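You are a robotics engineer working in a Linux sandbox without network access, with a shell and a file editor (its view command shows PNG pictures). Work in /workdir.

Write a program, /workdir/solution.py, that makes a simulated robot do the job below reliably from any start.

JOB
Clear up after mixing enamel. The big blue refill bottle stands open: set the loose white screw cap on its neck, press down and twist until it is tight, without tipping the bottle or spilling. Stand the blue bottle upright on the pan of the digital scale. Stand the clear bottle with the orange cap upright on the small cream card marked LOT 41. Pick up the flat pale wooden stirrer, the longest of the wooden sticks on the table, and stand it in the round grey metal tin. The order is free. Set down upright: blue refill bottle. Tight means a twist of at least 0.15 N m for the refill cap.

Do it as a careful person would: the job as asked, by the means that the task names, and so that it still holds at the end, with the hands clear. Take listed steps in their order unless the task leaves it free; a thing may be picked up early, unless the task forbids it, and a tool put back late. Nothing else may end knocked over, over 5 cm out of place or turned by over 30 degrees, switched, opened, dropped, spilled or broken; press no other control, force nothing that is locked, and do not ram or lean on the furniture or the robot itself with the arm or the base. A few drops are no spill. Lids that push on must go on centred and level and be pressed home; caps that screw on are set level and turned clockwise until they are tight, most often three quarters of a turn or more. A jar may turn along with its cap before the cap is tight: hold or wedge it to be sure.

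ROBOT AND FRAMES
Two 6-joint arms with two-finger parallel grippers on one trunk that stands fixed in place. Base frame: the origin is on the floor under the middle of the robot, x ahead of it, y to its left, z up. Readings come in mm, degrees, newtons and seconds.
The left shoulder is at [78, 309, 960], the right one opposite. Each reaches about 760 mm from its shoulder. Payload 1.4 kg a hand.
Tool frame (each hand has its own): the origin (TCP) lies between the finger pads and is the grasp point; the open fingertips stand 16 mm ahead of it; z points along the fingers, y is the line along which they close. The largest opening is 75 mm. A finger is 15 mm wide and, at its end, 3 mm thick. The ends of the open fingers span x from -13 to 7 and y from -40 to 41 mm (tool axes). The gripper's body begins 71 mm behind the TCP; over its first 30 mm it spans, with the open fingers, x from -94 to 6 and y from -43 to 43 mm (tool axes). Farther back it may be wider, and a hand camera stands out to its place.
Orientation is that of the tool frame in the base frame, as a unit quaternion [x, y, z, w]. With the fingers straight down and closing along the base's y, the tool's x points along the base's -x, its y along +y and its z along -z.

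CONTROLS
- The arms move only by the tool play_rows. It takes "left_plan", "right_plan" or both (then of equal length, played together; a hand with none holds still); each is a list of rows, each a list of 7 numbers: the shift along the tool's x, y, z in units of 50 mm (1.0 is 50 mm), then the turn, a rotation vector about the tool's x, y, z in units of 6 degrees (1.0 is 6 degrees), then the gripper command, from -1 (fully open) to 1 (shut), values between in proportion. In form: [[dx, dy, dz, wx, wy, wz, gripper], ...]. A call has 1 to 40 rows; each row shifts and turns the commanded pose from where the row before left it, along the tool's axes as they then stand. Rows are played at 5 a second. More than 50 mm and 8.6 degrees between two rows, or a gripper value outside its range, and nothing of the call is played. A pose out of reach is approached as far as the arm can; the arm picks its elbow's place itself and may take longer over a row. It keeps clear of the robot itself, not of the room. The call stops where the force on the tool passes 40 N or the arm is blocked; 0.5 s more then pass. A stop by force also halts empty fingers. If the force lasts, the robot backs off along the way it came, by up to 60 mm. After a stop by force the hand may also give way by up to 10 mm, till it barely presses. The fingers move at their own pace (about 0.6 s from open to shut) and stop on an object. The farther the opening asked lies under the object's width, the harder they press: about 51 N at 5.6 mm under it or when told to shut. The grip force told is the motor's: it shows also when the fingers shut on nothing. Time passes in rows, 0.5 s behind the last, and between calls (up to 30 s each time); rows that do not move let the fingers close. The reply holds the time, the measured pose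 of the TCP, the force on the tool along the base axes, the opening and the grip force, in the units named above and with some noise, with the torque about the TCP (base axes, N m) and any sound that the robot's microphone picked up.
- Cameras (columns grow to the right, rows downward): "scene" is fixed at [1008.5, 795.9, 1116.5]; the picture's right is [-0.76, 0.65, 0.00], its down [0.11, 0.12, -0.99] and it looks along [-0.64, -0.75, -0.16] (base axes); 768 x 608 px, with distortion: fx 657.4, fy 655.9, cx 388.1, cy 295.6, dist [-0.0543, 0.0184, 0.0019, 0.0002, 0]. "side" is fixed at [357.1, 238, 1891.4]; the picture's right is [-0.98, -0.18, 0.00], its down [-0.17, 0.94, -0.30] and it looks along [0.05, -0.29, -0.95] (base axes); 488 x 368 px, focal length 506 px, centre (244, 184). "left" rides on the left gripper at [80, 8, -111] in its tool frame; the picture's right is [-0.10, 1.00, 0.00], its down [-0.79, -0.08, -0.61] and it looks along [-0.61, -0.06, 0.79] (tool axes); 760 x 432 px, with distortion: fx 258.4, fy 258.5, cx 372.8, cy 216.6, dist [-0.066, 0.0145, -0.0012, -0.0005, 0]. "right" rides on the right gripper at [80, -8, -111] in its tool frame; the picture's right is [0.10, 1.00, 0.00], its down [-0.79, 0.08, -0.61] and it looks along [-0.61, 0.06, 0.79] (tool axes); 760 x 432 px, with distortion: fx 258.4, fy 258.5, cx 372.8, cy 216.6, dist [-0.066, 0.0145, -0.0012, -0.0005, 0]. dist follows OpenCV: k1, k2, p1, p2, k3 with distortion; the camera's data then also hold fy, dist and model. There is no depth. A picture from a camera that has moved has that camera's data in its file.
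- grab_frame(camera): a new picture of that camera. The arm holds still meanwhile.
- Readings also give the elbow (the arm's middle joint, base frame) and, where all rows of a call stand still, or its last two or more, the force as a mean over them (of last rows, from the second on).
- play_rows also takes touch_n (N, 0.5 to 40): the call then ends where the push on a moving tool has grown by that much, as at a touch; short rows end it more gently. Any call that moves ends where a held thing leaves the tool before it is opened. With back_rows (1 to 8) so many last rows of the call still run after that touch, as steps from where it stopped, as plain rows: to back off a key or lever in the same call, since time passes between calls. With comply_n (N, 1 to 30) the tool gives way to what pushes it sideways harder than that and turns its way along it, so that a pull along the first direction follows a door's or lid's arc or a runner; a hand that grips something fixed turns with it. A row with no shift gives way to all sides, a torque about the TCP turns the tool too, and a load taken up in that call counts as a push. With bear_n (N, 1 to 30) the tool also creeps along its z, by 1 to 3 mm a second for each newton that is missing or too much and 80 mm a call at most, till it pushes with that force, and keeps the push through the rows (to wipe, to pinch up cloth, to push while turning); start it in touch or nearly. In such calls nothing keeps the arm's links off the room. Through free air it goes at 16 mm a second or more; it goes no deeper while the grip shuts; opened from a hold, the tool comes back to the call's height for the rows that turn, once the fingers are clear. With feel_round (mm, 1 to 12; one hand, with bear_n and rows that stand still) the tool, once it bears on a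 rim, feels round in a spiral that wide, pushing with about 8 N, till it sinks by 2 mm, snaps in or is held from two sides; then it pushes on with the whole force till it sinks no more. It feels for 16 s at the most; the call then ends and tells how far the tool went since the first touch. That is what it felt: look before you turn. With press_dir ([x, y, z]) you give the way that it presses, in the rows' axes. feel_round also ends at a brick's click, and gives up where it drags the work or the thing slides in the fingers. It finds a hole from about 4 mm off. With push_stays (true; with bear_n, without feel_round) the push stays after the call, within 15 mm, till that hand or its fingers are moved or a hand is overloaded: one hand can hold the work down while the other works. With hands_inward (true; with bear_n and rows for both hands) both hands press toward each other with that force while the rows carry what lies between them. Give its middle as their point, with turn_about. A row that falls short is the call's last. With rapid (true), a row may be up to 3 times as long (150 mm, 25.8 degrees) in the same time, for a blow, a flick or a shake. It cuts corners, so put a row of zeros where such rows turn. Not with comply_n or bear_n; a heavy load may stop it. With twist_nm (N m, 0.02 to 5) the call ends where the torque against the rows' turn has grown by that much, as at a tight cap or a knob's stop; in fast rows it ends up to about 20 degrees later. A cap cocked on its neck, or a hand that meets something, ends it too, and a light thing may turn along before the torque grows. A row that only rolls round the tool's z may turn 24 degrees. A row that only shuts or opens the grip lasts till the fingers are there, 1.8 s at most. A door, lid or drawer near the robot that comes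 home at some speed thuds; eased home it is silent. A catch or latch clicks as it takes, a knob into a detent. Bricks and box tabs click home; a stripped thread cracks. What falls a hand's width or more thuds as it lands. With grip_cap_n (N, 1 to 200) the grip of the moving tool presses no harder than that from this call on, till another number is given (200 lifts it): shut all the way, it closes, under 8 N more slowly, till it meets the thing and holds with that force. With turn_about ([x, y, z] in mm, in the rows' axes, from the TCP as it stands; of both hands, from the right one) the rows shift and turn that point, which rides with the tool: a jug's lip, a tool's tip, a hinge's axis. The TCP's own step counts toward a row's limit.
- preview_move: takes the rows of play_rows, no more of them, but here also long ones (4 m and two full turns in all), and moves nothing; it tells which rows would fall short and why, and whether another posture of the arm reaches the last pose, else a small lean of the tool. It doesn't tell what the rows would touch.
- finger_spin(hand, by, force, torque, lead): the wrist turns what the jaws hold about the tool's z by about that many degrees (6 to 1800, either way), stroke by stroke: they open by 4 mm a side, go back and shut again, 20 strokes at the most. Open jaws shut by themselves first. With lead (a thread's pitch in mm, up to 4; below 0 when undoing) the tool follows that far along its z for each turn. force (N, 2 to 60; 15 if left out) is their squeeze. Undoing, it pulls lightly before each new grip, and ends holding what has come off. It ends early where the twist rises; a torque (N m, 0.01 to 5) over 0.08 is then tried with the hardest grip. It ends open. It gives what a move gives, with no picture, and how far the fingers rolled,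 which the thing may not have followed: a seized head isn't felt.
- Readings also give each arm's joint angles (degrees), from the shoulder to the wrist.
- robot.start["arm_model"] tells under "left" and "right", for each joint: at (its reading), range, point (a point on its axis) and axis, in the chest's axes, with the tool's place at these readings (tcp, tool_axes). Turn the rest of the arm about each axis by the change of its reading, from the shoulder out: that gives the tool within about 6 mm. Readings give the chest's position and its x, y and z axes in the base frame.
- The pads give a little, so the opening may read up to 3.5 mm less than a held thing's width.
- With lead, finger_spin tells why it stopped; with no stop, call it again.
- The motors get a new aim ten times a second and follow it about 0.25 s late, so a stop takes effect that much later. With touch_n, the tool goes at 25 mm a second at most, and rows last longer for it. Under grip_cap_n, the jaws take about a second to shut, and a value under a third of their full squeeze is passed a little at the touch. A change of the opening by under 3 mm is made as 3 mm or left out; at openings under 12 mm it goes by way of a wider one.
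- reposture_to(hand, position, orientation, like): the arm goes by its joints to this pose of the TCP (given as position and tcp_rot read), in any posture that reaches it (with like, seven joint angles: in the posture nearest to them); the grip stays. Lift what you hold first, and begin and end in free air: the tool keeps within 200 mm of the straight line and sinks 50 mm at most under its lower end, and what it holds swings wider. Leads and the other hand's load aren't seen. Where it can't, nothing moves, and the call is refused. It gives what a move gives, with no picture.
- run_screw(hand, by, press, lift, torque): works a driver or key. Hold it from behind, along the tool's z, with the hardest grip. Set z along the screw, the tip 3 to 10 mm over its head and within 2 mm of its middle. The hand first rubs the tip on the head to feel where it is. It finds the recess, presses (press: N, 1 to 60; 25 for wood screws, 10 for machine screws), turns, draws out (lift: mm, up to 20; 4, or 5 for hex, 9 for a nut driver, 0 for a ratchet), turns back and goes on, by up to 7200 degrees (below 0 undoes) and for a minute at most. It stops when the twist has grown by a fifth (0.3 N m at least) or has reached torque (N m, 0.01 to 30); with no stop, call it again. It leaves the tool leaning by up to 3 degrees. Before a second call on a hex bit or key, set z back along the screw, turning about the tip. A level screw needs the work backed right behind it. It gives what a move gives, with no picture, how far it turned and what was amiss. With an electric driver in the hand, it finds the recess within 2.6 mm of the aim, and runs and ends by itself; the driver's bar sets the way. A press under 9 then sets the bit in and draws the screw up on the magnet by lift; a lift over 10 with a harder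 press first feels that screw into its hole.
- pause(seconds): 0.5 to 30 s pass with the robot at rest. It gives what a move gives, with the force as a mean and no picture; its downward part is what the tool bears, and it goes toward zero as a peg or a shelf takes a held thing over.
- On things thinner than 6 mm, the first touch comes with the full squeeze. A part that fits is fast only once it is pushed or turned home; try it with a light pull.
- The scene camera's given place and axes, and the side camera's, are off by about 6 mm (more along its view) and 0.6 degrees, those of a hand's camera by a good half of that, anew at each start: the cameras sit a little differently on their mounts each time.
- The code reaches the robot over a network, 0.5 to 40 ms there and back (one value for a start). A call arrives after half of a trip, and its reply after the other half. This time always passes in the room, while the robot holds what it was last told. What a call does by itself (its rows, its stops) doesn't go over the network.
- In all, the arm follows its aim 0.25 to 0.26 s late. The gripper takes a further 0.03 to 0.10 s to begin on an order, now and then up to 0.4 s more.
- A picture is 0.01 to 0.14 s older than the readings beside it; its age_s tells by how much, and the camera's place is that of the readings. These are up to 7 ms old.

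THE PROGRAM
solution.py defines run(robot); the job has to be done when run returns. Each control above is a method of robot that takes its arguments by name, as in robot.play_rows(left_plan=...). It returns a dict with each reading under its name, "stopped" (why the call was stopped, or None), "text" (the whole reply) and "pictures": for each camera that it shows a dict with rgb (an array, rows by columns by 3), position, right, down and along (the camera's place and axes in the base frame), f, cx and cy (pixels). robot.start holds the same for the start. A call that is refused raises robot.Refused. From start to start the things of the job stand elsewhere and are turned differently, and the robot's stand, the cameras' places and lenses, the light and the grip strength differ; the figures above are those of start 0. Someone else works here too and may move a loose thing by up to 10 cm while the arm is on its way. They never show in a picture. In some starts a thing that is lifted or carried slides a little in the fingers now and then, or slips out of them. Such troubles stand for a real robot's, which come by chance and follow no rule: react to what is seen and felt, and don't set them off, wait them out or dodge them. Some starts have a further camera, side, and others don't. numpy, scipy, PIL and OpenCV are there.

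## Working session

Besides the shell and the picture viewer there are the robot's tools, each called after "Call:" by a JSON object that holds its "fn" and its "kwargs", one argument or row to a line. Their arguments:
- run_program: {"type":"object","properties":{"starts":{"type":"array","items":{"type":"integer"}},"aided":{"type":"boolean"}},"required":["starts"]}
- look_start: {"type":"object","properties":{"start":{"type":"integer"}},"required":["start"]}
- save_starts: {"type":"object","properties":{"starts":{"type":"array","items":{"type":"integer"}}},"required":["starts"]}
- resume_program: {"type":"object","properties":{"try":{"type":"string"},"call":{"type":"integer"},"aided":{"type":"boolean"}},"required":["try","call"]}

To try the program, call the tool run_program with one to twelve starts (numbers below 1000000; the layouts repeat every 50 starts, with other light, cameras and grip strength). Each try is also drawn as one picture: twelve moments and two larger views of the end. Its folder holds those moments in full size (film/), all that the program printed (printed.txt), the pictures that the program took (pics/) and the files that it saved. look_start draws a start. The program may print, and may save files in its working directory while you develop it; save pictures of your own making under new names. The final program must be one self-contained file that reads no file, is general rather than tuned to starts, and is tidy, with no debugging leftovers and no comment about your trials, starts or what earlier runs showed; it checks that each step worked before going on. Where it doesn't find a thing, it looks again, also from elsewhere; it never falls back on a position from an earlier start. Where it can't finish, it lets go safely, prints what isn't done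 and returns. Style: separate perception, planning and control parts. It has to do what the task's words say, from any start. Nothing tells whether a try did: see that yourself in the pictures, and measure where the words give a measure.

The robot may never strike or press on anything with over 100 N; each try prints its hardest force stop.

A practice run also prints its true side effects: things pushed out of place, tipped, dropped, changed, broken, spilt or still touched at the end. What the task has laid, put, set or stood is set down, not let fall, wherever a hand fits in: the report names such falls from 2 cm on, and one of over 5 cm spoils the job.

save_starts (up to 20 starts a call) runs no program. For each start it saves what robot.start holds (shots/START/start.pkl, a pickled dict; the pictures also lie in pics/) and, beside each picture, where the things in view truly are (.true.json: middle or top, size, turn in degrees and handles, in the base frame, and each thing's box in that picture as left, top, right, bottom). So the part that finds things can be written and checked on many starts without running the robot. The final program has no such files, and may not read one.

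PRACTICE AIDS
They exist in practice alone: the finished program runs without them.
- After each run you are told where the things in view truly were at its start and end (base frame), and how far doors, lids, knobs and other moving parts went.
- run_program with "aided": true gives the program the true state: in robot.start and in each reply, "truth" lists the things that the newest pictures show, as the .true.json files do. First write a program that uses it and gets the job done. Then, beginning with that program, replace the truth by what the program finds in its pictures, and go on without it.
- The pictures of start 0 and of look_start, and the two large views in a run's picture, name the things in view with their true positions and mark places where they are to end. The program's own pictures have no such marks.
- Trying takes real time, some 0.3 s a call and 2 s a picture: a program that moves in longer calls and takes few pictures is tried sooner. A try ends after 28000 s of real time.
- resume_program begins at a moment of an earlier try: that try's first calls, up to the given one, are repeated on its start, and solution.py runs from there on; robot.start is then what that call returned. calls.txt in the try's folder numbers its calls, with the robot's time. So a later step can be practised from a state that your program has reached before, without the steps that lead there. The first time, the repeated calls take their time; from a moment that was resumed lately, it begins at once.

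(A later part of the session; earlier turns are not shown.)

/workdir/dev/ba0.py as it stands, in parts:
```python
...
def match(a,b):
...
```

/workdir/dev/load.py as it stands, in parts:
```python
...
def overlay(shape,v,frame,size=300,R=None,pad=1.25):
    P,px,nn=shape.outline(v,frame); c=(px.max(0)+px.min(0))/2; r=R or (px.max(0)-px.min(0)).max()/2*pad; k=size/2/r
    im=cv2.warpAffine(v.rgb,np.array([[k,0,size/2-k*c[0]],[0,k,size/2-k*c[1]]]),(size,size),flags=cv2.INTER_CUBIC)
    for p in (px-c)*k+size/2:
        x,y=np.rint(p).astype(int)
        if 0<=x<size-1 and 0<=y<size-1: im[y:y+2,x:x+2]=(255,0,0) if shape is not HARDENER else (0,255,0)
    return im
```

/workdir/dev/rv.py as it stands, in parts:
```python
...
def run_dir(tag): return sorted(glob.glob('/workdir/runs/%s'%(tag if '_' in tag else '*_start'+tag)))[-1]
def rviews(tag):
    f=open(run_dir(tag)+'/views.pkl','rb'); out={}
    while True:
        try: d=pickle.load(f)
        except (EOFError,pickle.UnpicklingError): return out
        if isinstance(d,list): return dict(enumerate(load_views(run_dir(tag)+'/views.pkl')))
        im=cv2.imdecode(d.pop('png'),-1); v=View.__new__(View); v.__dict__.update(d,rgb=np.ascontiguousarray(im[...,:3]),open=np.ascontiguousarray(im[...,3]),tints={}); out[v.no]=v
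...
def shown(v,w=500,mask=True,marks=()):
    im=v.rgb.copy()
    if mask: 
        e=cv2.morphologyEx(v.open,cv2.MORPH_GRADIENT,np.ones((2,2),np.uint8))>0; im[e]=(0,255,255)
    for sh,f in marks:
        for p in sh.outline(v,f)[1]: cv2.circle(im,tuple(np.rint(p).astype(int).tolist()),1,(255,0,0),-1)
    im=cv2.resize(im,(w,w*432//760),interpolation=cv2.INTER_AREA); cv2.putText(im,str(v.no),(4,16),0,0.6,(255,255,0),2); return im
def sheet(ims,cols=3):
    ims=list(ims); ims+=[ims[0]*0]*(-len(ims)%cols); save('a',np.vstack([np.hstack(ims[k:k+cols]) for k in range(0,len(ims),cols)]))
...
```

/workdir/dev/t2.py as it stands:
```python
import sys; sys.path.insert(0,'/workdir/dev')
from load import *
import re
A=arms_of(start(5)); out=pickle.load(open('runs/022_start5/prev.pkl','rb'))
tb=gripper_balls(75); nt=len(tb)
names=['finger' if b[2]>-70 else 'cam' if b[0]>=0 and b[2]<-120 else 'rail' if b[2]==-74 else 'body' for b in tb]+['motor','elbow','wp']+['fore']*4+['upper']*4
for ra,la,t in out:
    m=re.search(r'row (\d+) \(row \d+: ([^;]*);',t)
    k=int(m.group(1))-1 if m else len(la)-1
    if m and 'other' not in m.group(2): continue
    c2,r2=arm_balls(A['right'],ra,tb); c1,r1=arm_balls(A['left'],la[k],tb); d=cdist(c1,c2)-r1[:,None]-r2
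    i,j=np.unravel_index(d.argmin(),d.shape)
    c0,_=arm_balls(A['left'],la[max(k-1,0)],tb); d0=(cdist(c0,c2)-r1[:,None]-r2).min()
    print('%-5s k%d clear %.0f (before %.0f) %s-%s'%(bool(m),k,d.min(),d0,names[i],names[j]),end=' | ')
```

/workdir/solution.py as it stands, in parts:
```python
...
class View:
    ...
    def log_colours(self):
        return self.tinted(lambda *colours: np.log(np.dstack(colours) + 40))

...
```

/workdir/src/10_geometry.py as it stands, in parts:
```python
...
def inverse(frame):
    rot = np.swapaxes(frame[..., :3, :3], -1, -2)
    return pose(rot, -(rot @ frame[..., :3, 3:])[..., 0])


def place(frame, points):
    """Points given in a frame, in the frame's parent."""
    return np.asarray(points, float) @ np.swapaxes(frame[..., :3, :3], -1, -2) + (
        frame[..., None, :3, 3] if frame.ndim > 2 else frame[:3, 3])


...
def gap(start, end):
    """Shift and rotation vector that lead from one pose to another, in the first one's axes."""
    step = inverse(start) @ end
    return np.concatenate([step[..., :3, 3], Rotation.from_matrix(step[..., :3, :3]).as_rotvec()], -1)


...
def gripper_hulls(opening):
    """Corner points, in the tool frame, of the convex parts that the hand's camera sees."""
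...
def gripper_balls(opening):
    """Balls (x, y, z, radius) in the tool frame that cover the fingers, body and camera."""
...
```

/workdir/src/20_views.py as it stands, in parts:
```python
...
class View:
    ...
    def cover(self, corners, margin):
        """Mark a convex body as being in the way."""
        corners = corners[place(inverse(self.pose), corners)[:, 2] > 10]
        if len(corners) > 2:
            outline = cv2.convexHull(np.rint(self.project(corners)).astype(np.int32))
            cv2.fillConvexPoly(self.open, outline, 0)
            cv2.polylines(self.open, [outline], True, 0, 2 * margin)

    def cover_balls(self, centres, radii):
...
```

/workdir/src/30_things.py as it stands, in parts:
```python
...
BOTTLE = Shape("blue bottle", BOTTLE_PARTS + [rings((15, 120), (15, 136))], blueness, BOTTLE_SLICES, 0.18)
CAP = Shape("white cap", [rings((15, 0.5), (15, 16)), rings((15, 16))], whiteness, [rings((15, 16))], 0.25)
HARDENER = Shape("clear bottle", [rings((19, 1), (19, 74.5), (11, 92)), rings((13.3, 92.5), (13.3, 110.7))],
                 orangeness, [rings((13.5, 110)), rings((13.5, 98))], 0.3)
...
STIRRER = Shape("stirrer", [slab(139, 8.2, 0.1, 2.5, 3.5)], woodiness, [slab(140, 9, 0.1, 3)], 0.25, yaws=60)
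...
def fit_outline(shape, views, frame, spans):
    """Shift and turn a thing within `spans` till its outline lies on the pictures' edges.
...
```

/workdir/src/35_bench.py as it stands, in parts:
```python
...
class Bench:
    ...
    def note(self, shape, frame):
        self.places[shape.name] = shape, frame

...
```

```bash
cd /workdir; sed -i "s/m=re.search(r'row (\\\\d+) \\\\(row \\\\d+: (\[^;\]\*);',t)/m=re.search(r'\\\\(row (\\\\d+): ([^;]*);',t)/" dev/t2.py; grep -n "re.search" dev/t2.py; python3 dev/t2.py | tr '|' '\n' | sort -k1,1 -k7 | awk '{print $1,$2,$4,$6,$7}' | paste - - - - 
```

```text
8:    m=re.search(r'\(row (\d+): ([^;]*);',t)
    	False k20 140 151) cam-cam	False k21 139 150) cam-cam	False k22 101 114) cam-cam
False k19 36 38) cam-motor	False k20 10 6) cam-motor	False k17 170 186) finger-cam	False k18 159 174) finger-cam
False k19 141 154) finger-cam	False k19 147 162) finger-cam	False k19 161 170) finger-cam	False k20 154 168) finger-cam
False k21 150 163) finger-cam	False k23 87 95) finger-cam	False k24 128 129) finger-cam	False k26 38 45) finger-cam
False k26 68 77) finger-cam	False k26 94 98) finger-cam	False k27 19 31) finger-cam	False k28 19 30) finger-cam
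False k31 -15 -10) finger-cam	False k34 10 19) finger-cam	False k23 88 103) finger-elbow	False k14 128 140) finger-finger
False k16 126 137) finger-finger	False k19 74 82) finger-finger	False k19 93 104) finger-finger	False k20 64 76) finger-finger
False k21 64 68) finger-finger	False k22 63 62) finger-finger	False k25 50 47) finger-finger	False k22 148 161) finger-fore
False k25 44 49) finger-fore	False k26 74 88) finger-fore	False k29 77 89) finger-fore	False k39 -3 3) finger-fore
False k26 27 34) finger-motor	False k25 56 64) finger-wp	False k27 114 119) finger-wp	False k30 12 17) finger-wp
False k30 5 13) finger-wp	False k31 33 49) motor-elbow	True k24 -27 -19) cam-rail	True k31 23 34) finger-elbow
True k34 12 23) finger-elbow	True k30 -11 -9) finger-finger	True k30 -17 -13) finger-finger	True k34 -11 -4) finger-finger
True k35 -22 -17) finger-finger	True k29 2 7) finger-fore	True k30 3 5) finger-fore	True k32 37 47) finger-fore
True k34 2 3) finger-fore	True k12 -14 -12) finger-motor	True k13 -1 -2) finger-motor	True k14 0 8) finger-motor
True k14 1 18) finger-motor	True k14 2 9) finger-motor	True k15 -5 3) finger-motor	True k16 -12 5) finger-motor
True k16 -5 2) finger-motor	True k17 -11 -9) finger-motor	True k17 -5 10) finger-motor	True k18 -14 -9) finger-motor
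True k19 -15 -2) finger-motor	True k21 -0 4) finger-motor	True k22 1 6) finger-motor	True k24 -17 -6) finger-motor
True k36 -9 -3) finger-motor	True k31 -25 -22) finger-rail	True k34 -23 -21) finger-rail	True k37 -17 -14) finger-rail
True k31 13 26) finger-upper	True k39 1 4) finger-upper	True k31 50 67) motor-elbow	True k29 26 34) motor-fore
True k29 30 38) motor-fore	True k16 -7 8) motor-motor	True k17 -5 7) motor-motor	True k24 -32 -25) motor-motor
True k32 -18 -18) rail-finger	True k35 -21 -18) rail-finger	True k25 -11 -4) rail-motor	True k28 -11 -6) rail-motor
True k28 10 23) finger-elbow			
```

```bash
cd /workdir; cat > dev/t3.py <<'E'
import sys; sys.path.insert(0,'/workdir/dev')
from rv import *
import re
SH={'white cap':CAP,'blue bottle':BOTTLE,'clear bottle':HARDENER,'stirrer':STIRRER}
TN={'white cap':'refill cap','blue bottle':'blue refill bottle','clear bottle':'hardener bottle','stirrer':'wooden stirrer'}
for tag in sys.argv[1:]:
    try: V=rviews(tag)
    except Exception as e: print(tag,e); continue
    for l in open(run_dir(tag)+'/log.txt'):
        m=re.match(r' *fit (.*) \(v(\d+) v(\d+)\)',l)
        if not m: continue
        vs=[V[int(m.group(2))],V[int(m.group(3))]]; hs=[h for h in vs[1].note['hands'].values() if h[2]]
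        if not hs: continue
        h=hs[0]; sh=SH[h[2]]; b=h[0]@h[3]
        for v in vs:   # undo the masking of the held thing
            own=v.note['hands'][v.side]; v.open[:]=255
            for c in gripper_hulls(own[1]): v.cover(place(own[0],c),4)
        t=vs[1].note['truth'].get(TN[h[2]]); mid=[0,0,{'white cap':8,'blue bottle':66.5,'clear bottle':54,'stirrer':2}[h[2]]]
        o=[]
        for sp in ([10,1,10,0,0,0],[10,3,10,0,0,0],[10,1,10,0,radians(8),0]):
            f,c,s=fit_outline(sh,vs,b,np.array(sp)); g=gap(b,f); o.append('%s r%4.1f c%.3f'%(g[:3].round(1),degrees(g[4]),c))
        print(tag[4:],h[2][:7],'true',(inverse(b)[:3,:3]@(np.array(t['centre'])-place(b,mid))).round(0) if t else '',t and t.get('tilt'),' | '.join(o))
E
python3 dev/t3.py 019_start0 019_start14 019_start26 019_start29 020_start1
```

```text
start0 white c true [ 1. -4. -6.] 1 [ 1.  -0.4 -6.7] r 0.0 c0.256 | [ 0.8 -0.2 -6.5] r 0.0 c0.265 | [ 1.  -0.3 -6.7] r-0.3 c0.258
start0 white c true [-0. -4.  0.] 2 [-0.4 -0.1 -0.6] r 0.0 c0.273 | [-0.2  0.1 -0.5] r 0.0 c0.271 | [-0.4 -0.1 -0.6] r-0.0 c0.273
start0 stirrer true [-2. -2.  8.] 173 [-2.6  0.  -0.2] r 0.0 c0.152 | [ 3.  -0.5 -0.3] r 0.0 c0.128 | [5.3 1.3 0.3] r-1.9 c0.228
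start0 stirrer true [-6. -3.  7.] 172 [ 2.2 -0.1 -0.5] r 0.0 c0.237 | [ 2.9 -1.3 -1.1] r 0.0 c0.230 | [0.3 0.1 0. ] r 0.3 c0.246
start0 clear b true [-3. -2.  0.] 0 [0.6 0.2 4.9] r 0.0 c0.179 | [0.8 0.3 4.8] r 0.0 c0.181 | [1.2 0.4 4.9] r-0.4 c0.177
start0 blue bo true [ 1. -5.  0.] 2 [ 1.8 -0.5 -0.3] r 0.0 c0.197 | [ 1.5 -0.5  0.4] r 0.0 c0.203 | [ 4.3 -0.5 -0.7] r-3.4 c0.226
start14 blue bo true [-1. -2. -1.] 0 [-0.2 -0.2 -0.4] r 0.0 c0.207 | [-0.  -0.4 -0.6] r 0.0 c0.211 | [ 0.2 -0.3 -0.5] r-0.1 c0.208
start14 white c true [-1. -2. -1.] 1 [ 0.1 -0.3 -1.3] r 0.0 c0.212 | [ 7.4 -0.7 -9.8] r 0.0 c0.149 | [ 0.1 -0.3 -1.2] r-0.7 c0.216
start14 white c true [-1. -3. -2.] 1 [-0.2 -0.9 -1.9] r 0.0 c0.209 | [-0.4 -0.8 -2. ] r 0.0 c0.212 | [-0.1 -0.8 -1.7] r-0.9 c0.215
start14 clear b true [-3. -1. -3.] 0 [-0.9  0.6  3.2] r 0.0 c0.168 | [-1.   0.6  3.4] r 0.0 c0.164 | [-0.4  0.9  3.7] r-0.8 c0.161
start14 stirrer true [ 0.  1. -0.] 179 [-1.6  0.8 -1.2] r 0.0 c0.195 | [-0.8  0.9 -2.3] r 0.0 c0.190 | [ 0.2  1.  -1. ] r-2.2 c0.200
start14 blue bo true [-1. -2. -1.] 0 [-0.8 -0.9 -0.3] r 0.0 c0.184 | [-0.8 -1.  -0.4] r 0.0 c0.182 | [-1.5 -0.8 -1. ] r 2.1 c0.189
start26 blue bo true [5. 1. 0.] 0 [ 0.2 -0.2  0.3] r 0.0 c0.196 | [0.2 0.1 0.3] r 0.0 c0.195 | [-0.6 -0.1  2.3] r-0.9 c0.166
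start26 white c true [ 5.  1. -0.] 0 [-0.  -0.3 -1.1] r 0.0 c0.171 | [-0.2  0.  -0.9] r 0.0 c0.172 | [ 0.1 -0.3 -1.1] r-0.4 c0.170
start26 white c true [ 4.  2. -0.] 0 [-0.1 -0.2 -0.9] r 0.0 c0.181 | [-0.2  0.  -0.9] r 0.0 c0.178 | [-0.1 -0.2 -0.9] r-0.7 c0.179
start26 clear b true [ 4. -2.  0.] 1 [1.9 0.6 3.3] r 0.0 c0.162 | [ 0.8 -2.3  1.6] r 0.0 c0.165 | [2.8 0.4 3. ] r-2.3 c0.185
start26 stirrer true [ 0. -3. -3.] 173 [-1.8  0.2  1. ] r 0.0 c0.223 | [-1.9 -0.   1. ] r 0.0 c0.225 | [-1.3  0.4  1. ] r-0.7 c0.233
start26 blue bo true [4. 0. 1.] 1 [-0.6 -0.4  1. ] r 0.0 c0.198 | [-0.8 -0.3  1. ] r 0.0 c0.197 | [-1.2 -0.2  1. ] r 0.5 c0.198
start29 white c true [-3.  5. -2.] 0 [ 0.4  0.7 -1.6] r 0.0 c0.215 | [ 0.4  0.6 -1.6] r 0.0 c0.215 | [ 0.3  0.3 -1.8] r 2.4 c0.218
start29 white c true [-4.  5.  0.] 2 [-1.2  0.9  0.7] r 0.0 c0.217 | [-1.   0.5  0.5] r 0.0 c0.208 | [-1.2  0.9  0.4] r 0.7 c0.212
start29 stirrer true [-4. -4.  3.] 179 [-0.7 -0.9  2.9] r 0.0 c0.311 | [-1.2 -0.8  2.8] r 0.0 c0.312 | [-0.9 -0.8  3.4] r 0.7 c0.314
start29 blue bo true [-5.  2. -1.] 1 [-0.7  1.1  0.5] r 0.0 c0.288 | [-0.5  0.8  0.5] r 0.0 c0.286 | [-1.1  0.8  0.2] r 0.4 c0.288
start29 clear b true [-3.  3. -1.] 1 [-1.9 -0.4  3.4] r 0.0 c0.147 | [-1.5 -0.3  3.1] r 0.0 c0.149 | [0.7 1.  4.8] r-3.0 c0.191
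start1 white c true [ 2. -2. -1.] 0 [ 0.3 -0.1 -0.6] r 0.0 c0.214 | [ 0.2  0.5 -0.7] r 0.0 c0.216 | [ 0.3 -0.2 -0.9] r 0.3 c0.219
start1 white c true [ 2. -2. -2.] 1 [ 0.1  0.7 -1. ] r 0.0 c0.216 | [ 0.1  0.9 -1.2] r 0.0 c0.219 | [ 0.  -0.1 -1.6] r 3.5 c0.214
start1 white c true [ 2. -2. -2.] 1 [-0.3  0.5 -0.7] r 0.0 c0.214 | [-0.3  0.4 -0.7] r 0.0 c0.215 | [-0.4  0.1 -0.8] r 1.1 c0.215
start1 white c true [ 2. -2. -2.] 1 [-0.  -0.3 -1.1] r 0.0 c0.210 | [-0.2  0.  -0.9] r 0.0 c0.209 | [-0.5 -0.4 -1.2] r 4.1 c0.227
start1 white c true [ 2. -2.  0.] 3 [0.2 0.4 0.4] r 0.0 c0.214 | [0.1 0.4 0.4] r 0.0 c0.222 | [-0.5  0.2  0.3] r 5.1 c0.255
start1 white c true [ 2. -1. -0.] 3 [0.4 0.4 0.9] r 0.0 c0.175 | [0.3 0.4 0.8] r 0.0 c0.172 | [-0.   0.2  0.2] r 5.9 c0.228
```

```bash
cd /workdir; cat > dev/t4.py <<'E'
import sys; sys.path.insert(0,'/workdir/dev')
from rv import *
V=rviews('020_start1'); vs=[V[25],V[26]]; h=vs[1].note['hands']['right']; b=h[0]@h[3]
print(fit_outline(CAP,vs,b,np.array([10,1,10,0,radians(8),0]))[1:], vs[0].log_colours.shape, vs[0].log_colours.dtype)
sheet([overlay(CAP,v,b,400,pad=2) for v in vs]+[cv2.resize(shown(v,760)[:432,160:592],(400,400)) for v in vs],4)
E
python3 dev/t4.py; diff <(sed -n '/^def edge_profiles/,/^def best_views/p' runs/020_start1/solution.py) <(sed -n '/^def edge_profiles/,/^def best_views/p' src/30_things.py)
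```

```text
(0.3250175416469574, 0.9453262786596119) (432, 760, 3) float32
8c8
<     colours = cv2.remap(view.tinted(), across, None, cv2.INTER_LINEAR, borderMode=cv2.BORDER_REPLICATE)
---
>     colours = cv2.remap(view.log_colours, across, None, cv2.INTER_LINEAR, borderMode=cv2.BORDER_REPLICATE)
```

View /workdir/view/a.png

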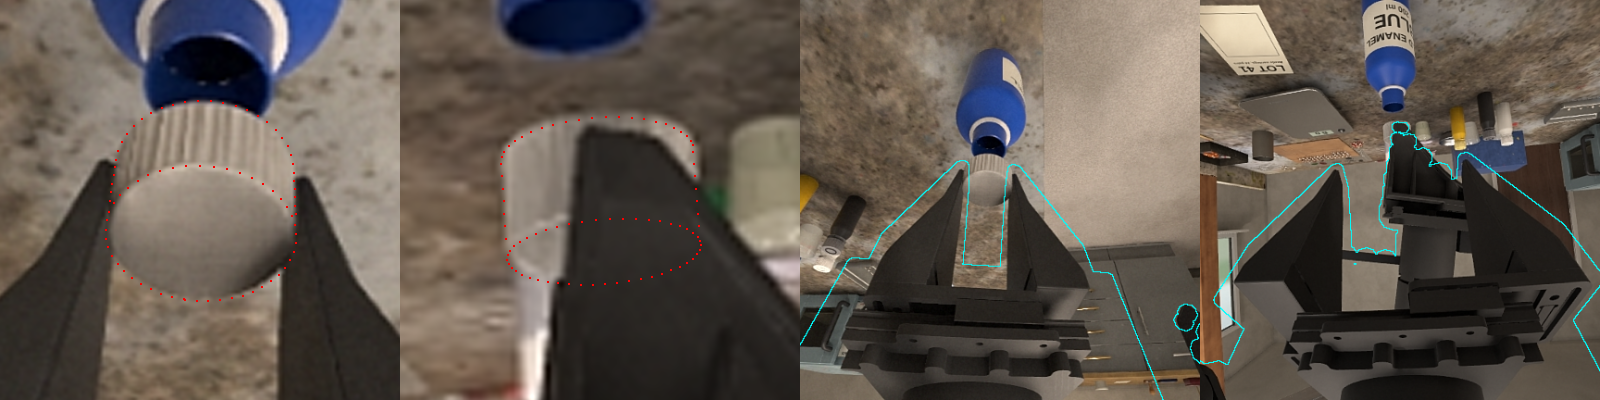

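```bash
cd /workdir; python3 - <<'E'
s=open('dev/t3.py').read()
s=s.replace("            for c in gripper_hulls(own[1]): v.cover(place(own[0],c),4)\n","""            for c in gripper_hulls(own[1]): v.cover(place(own[0],c),4)
            o=v.note['hands']['left' if v.side=='right' else 'right']; B=gripper_balls(o[1]); v.cover_balls(place(o[0],B[:,:3]),B[:,3])
""")
open('dev/t3.py','w').write(s)
E
python3 dev/t3.py 019_start0 019_start14 019_start26 019_start29 020_start1
```

```text
start0 white c true [ 1. -4. -6.] 1 [ 1.  -0.4 -6.7] r 0.0 c0.322 | [ 0.8 -0.2 -6.5] r 0.0 c0.328 | [ 0.7  0.2 -6.5] r 0.2 c0.319
start0 white c true [-0. -4.  0.] 2 [-0.4 -0.1 -0.6] r 0.0 c0.318 | [-0.2  0.1 -0.5] r 0.0 c0.320 | [-0.2  0.3 -0.6] r-0.6 c0.320
start0 stirrer true [-2. -2.  8.] 173 [-2.7  0.7  0.1] r 0.0 c0.161 | [-1.4  1.6  0.8] r 0.0 c0.149 | [5.3 1.3 0.3] r-1.9 c0.253
start0 stirrer true [-6. -3.  7.] 172 [ 2.2 -0.1 -0.5] r 0.0 c0.263 | [ 2.4 -0.6 -0.6] r 0.0 c0.267 | [0.3 0.1 0. ] r 0.3 c0.271
start0 clear b true [-3. -2.  0.] 0 [1.2 0.2 4.2] r 0.0 c0.264 | [1.5 0.2 4.1] r 0.0 c0.262 | [2.6 0.2 3. ] r-3.3 c0.242
start0 blue bo true [ 1. -5.  0.] 2 [ 1.8 -0.5 -0.3] r 0.0 c0.265 | [ 1.5 -0.5  0.4] r 0.0 c0.282 | [ 3.1 -0.5 -0. ] r-1.7 c0.304
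start14 blue bo true [-1. -2. -1.] 0 [ 0.  -0.3 -0.7] r 0.0 c0.358 | [-0.1 -0.3 -0.5] r 0.0 c0.356 | [-0.1 -0.3 -0.9] r 0.2 c0.358
start14 white c true [-1. -2. -1.] 1 [ 0.2  0.3 -1.5] r 0.0 c0.355 | [ 0.2  0.1 -1.7] r 0.0 c0.348 | [ 0.2 -0.3 -1.5] r-0.6 c0.352
start14 white c true [-1. -3. -2.] 1 [-0.2 -0.9 -1.9] r 0.0 c0.347 | [-0.2 -0.7 -2.1] r 0.0 c0.343 | [ 0.3 -0.9 -1.5] r-2.5 c0.350
start14 clear b true [-3. -1. -3.] 0 [-0.5  0.7  2.8] r 0.0 c0.282 | [-0.6  0.7  2.9] r 0.0 c0.276 | [0.5 0.4 2.2] r-2.7 c0.284
start14 stirrer true [ 0.  1. -0.] 179 [-0.6  0.8 -2.3] r 0.0 c0.306 | [-0.4  0.8 -2.5] r 0.0 c0.309 | [-1.   0.9 -1.9] r 0.2 c0.320
start14 blue bo true [-1. -2. -1.] 0 [-0.3 -0.9 -0.5] r 0.0 c0.285 | [ 0.1 -0.9 -0.5] r 0.0 c0.283 | [-1.2 -0.8 -0.9] r 1.7 c0.299
start26 blue bo true [5. 1. 0.] 0 [0.5 0.2 0. ] r 0.0 c0.330 | [ 0.5 -0.2  0.1] r 0.0 c0.336 | [ 0.4 -0.  -0.4] r 0.3 c0.335
start26 white c true [ 5.  1. -0.] 0 [-0.  -0.3 -1.1] r 0.0 c0.276 | [-0.2  0.  -0.9] r 0.0 c0.293 | [ 0.1 -0.2 -0.9] r-0.9 c0.287
start26 white c true [ 4.  2. -0.] 0 [ 0.1  0.3 -1.3] r 0.0 c0.290 | [-0.2  0.  -0.9] r 0.0 c0.297 | [ 0.4  0.4 -1.1] r-1.5 c0.291
start26 clear b true [ 4. -2.  0.] 1 [1.2 0.6 4.1] r 0.0 c0.221 | [1.3 0.6 4.2] r 0.0 c0.223 | [2.6 0.5 4.3] r-3.1 c0.220
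start26 stirrer true [ 0. -3. -3.] 173 [-1.8  0.1  0.6] r 0.0 c0.342 | [0.9 0.3 1.6] r 0.0 c0.345 | [-1.6  0.4  0.9] r-0.5 c0.333
start26 blue bo true [4. 0. 1.] 1 [-0.8 -0.3  1.1] r 0.0 c0.316 | [-0.7 -0.3  0.9] r 0.0 c0.311 | [-1.1 -0.1  0.9] r 0.3 c0.314
start29 white c true [-3.  5. -2.] 0 [ 0.4  0.7 -1.6] r 0.0 c0.355 | [ 0.3  0.7 -1.6] r 0.0 c0.360 | [ 0.2 -0.1 -1.8] r 2.8 c0.357
start29 white c true [-4.  5.  0.] 2 [-1.3  0.9  0.7] r 0.0 c0.332 | [-1.   0.4  0.4] r 0.0 c0.329 | [-0.6 -0.3  0.6] r-2.2 c0.323
start29 stirrer true [-4. -4.  3.] 179 [ 4.7 -0.7  3.4] r 0.0 c0.394 | [ 4.5 -0.7  3.4] r 0.0 c0.394 | [-1.4 -0.9  3.2] r 0.7 c0.411
start29 blue bo true [-5.  2. -1.] 1 [-0.7  1.1  0.5] r 0.0 c0.363 | [-0.5  0.8  0.5] r 0.0 c0.363 | [-0.8  1.1 -0.2] r 0.5 c0.356
start29 clear b true [-3.  3. -1.] 1 [0.5 0.5 4.7] r 0.0 c0.241 | [0.6 0.5 4.5] r 0.0 c0.242 | [0.6 0.9 4.3] r-2.6 c0.290
start1 white c true [ 2. -2. -1.] 0 [ 0.2  0.2 -0.7] r 0.0 c0.330 | [ 0.2  0.5 -0.7] r 0.0 c0.321 | [ 0.5 -0.2 -0.7] r-0.2 c0.319
start1 white c true [ 2. -2. -2.] 1 [ 0.1  0.7 -1. ] r 0.0 c0.328 | [ 0.1  1.  -1.1] r 0.0 c0.333 | [ 0.2  0.9 -1.1] r-0.1 c0.335
start1 white c true [ 2. -2. -2.] 1 [-0.   0.5 -1. ] r 0.0 c0.318 | [-0.3  0.4 -0.7] r 0.0 c0.330 | [-0.4 -0.  -0.8] r 0.8 c0.326
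start1 white c true [ 2. -2. -2.] 1 [-0.1 -0.2 -1.2] r 0.0 c0.344 | [-0.2  0.3 -1. ] r 0.0 c0.342 | [-0.2 -0.2 -1.3] r 0.9 c0.345
start1 white c true [ 2. -2.  0.] 3 [0.2 0.2 0.2] r 0.0 c0.312 | [-0.1  0.7  0.5] r 0.0 c0.304 | [-0.5  0.4  0.4] r 2.7 c0.344
start1 white c true [ 2. -1. -0.] 3 [-0.2  0.1  1.6] r 0.0 c0.257 | [-0.7  0.2  2.3] r 0.0 c0.248 | [-0.1  0.2  0.3] r 5.6 c0.314
```

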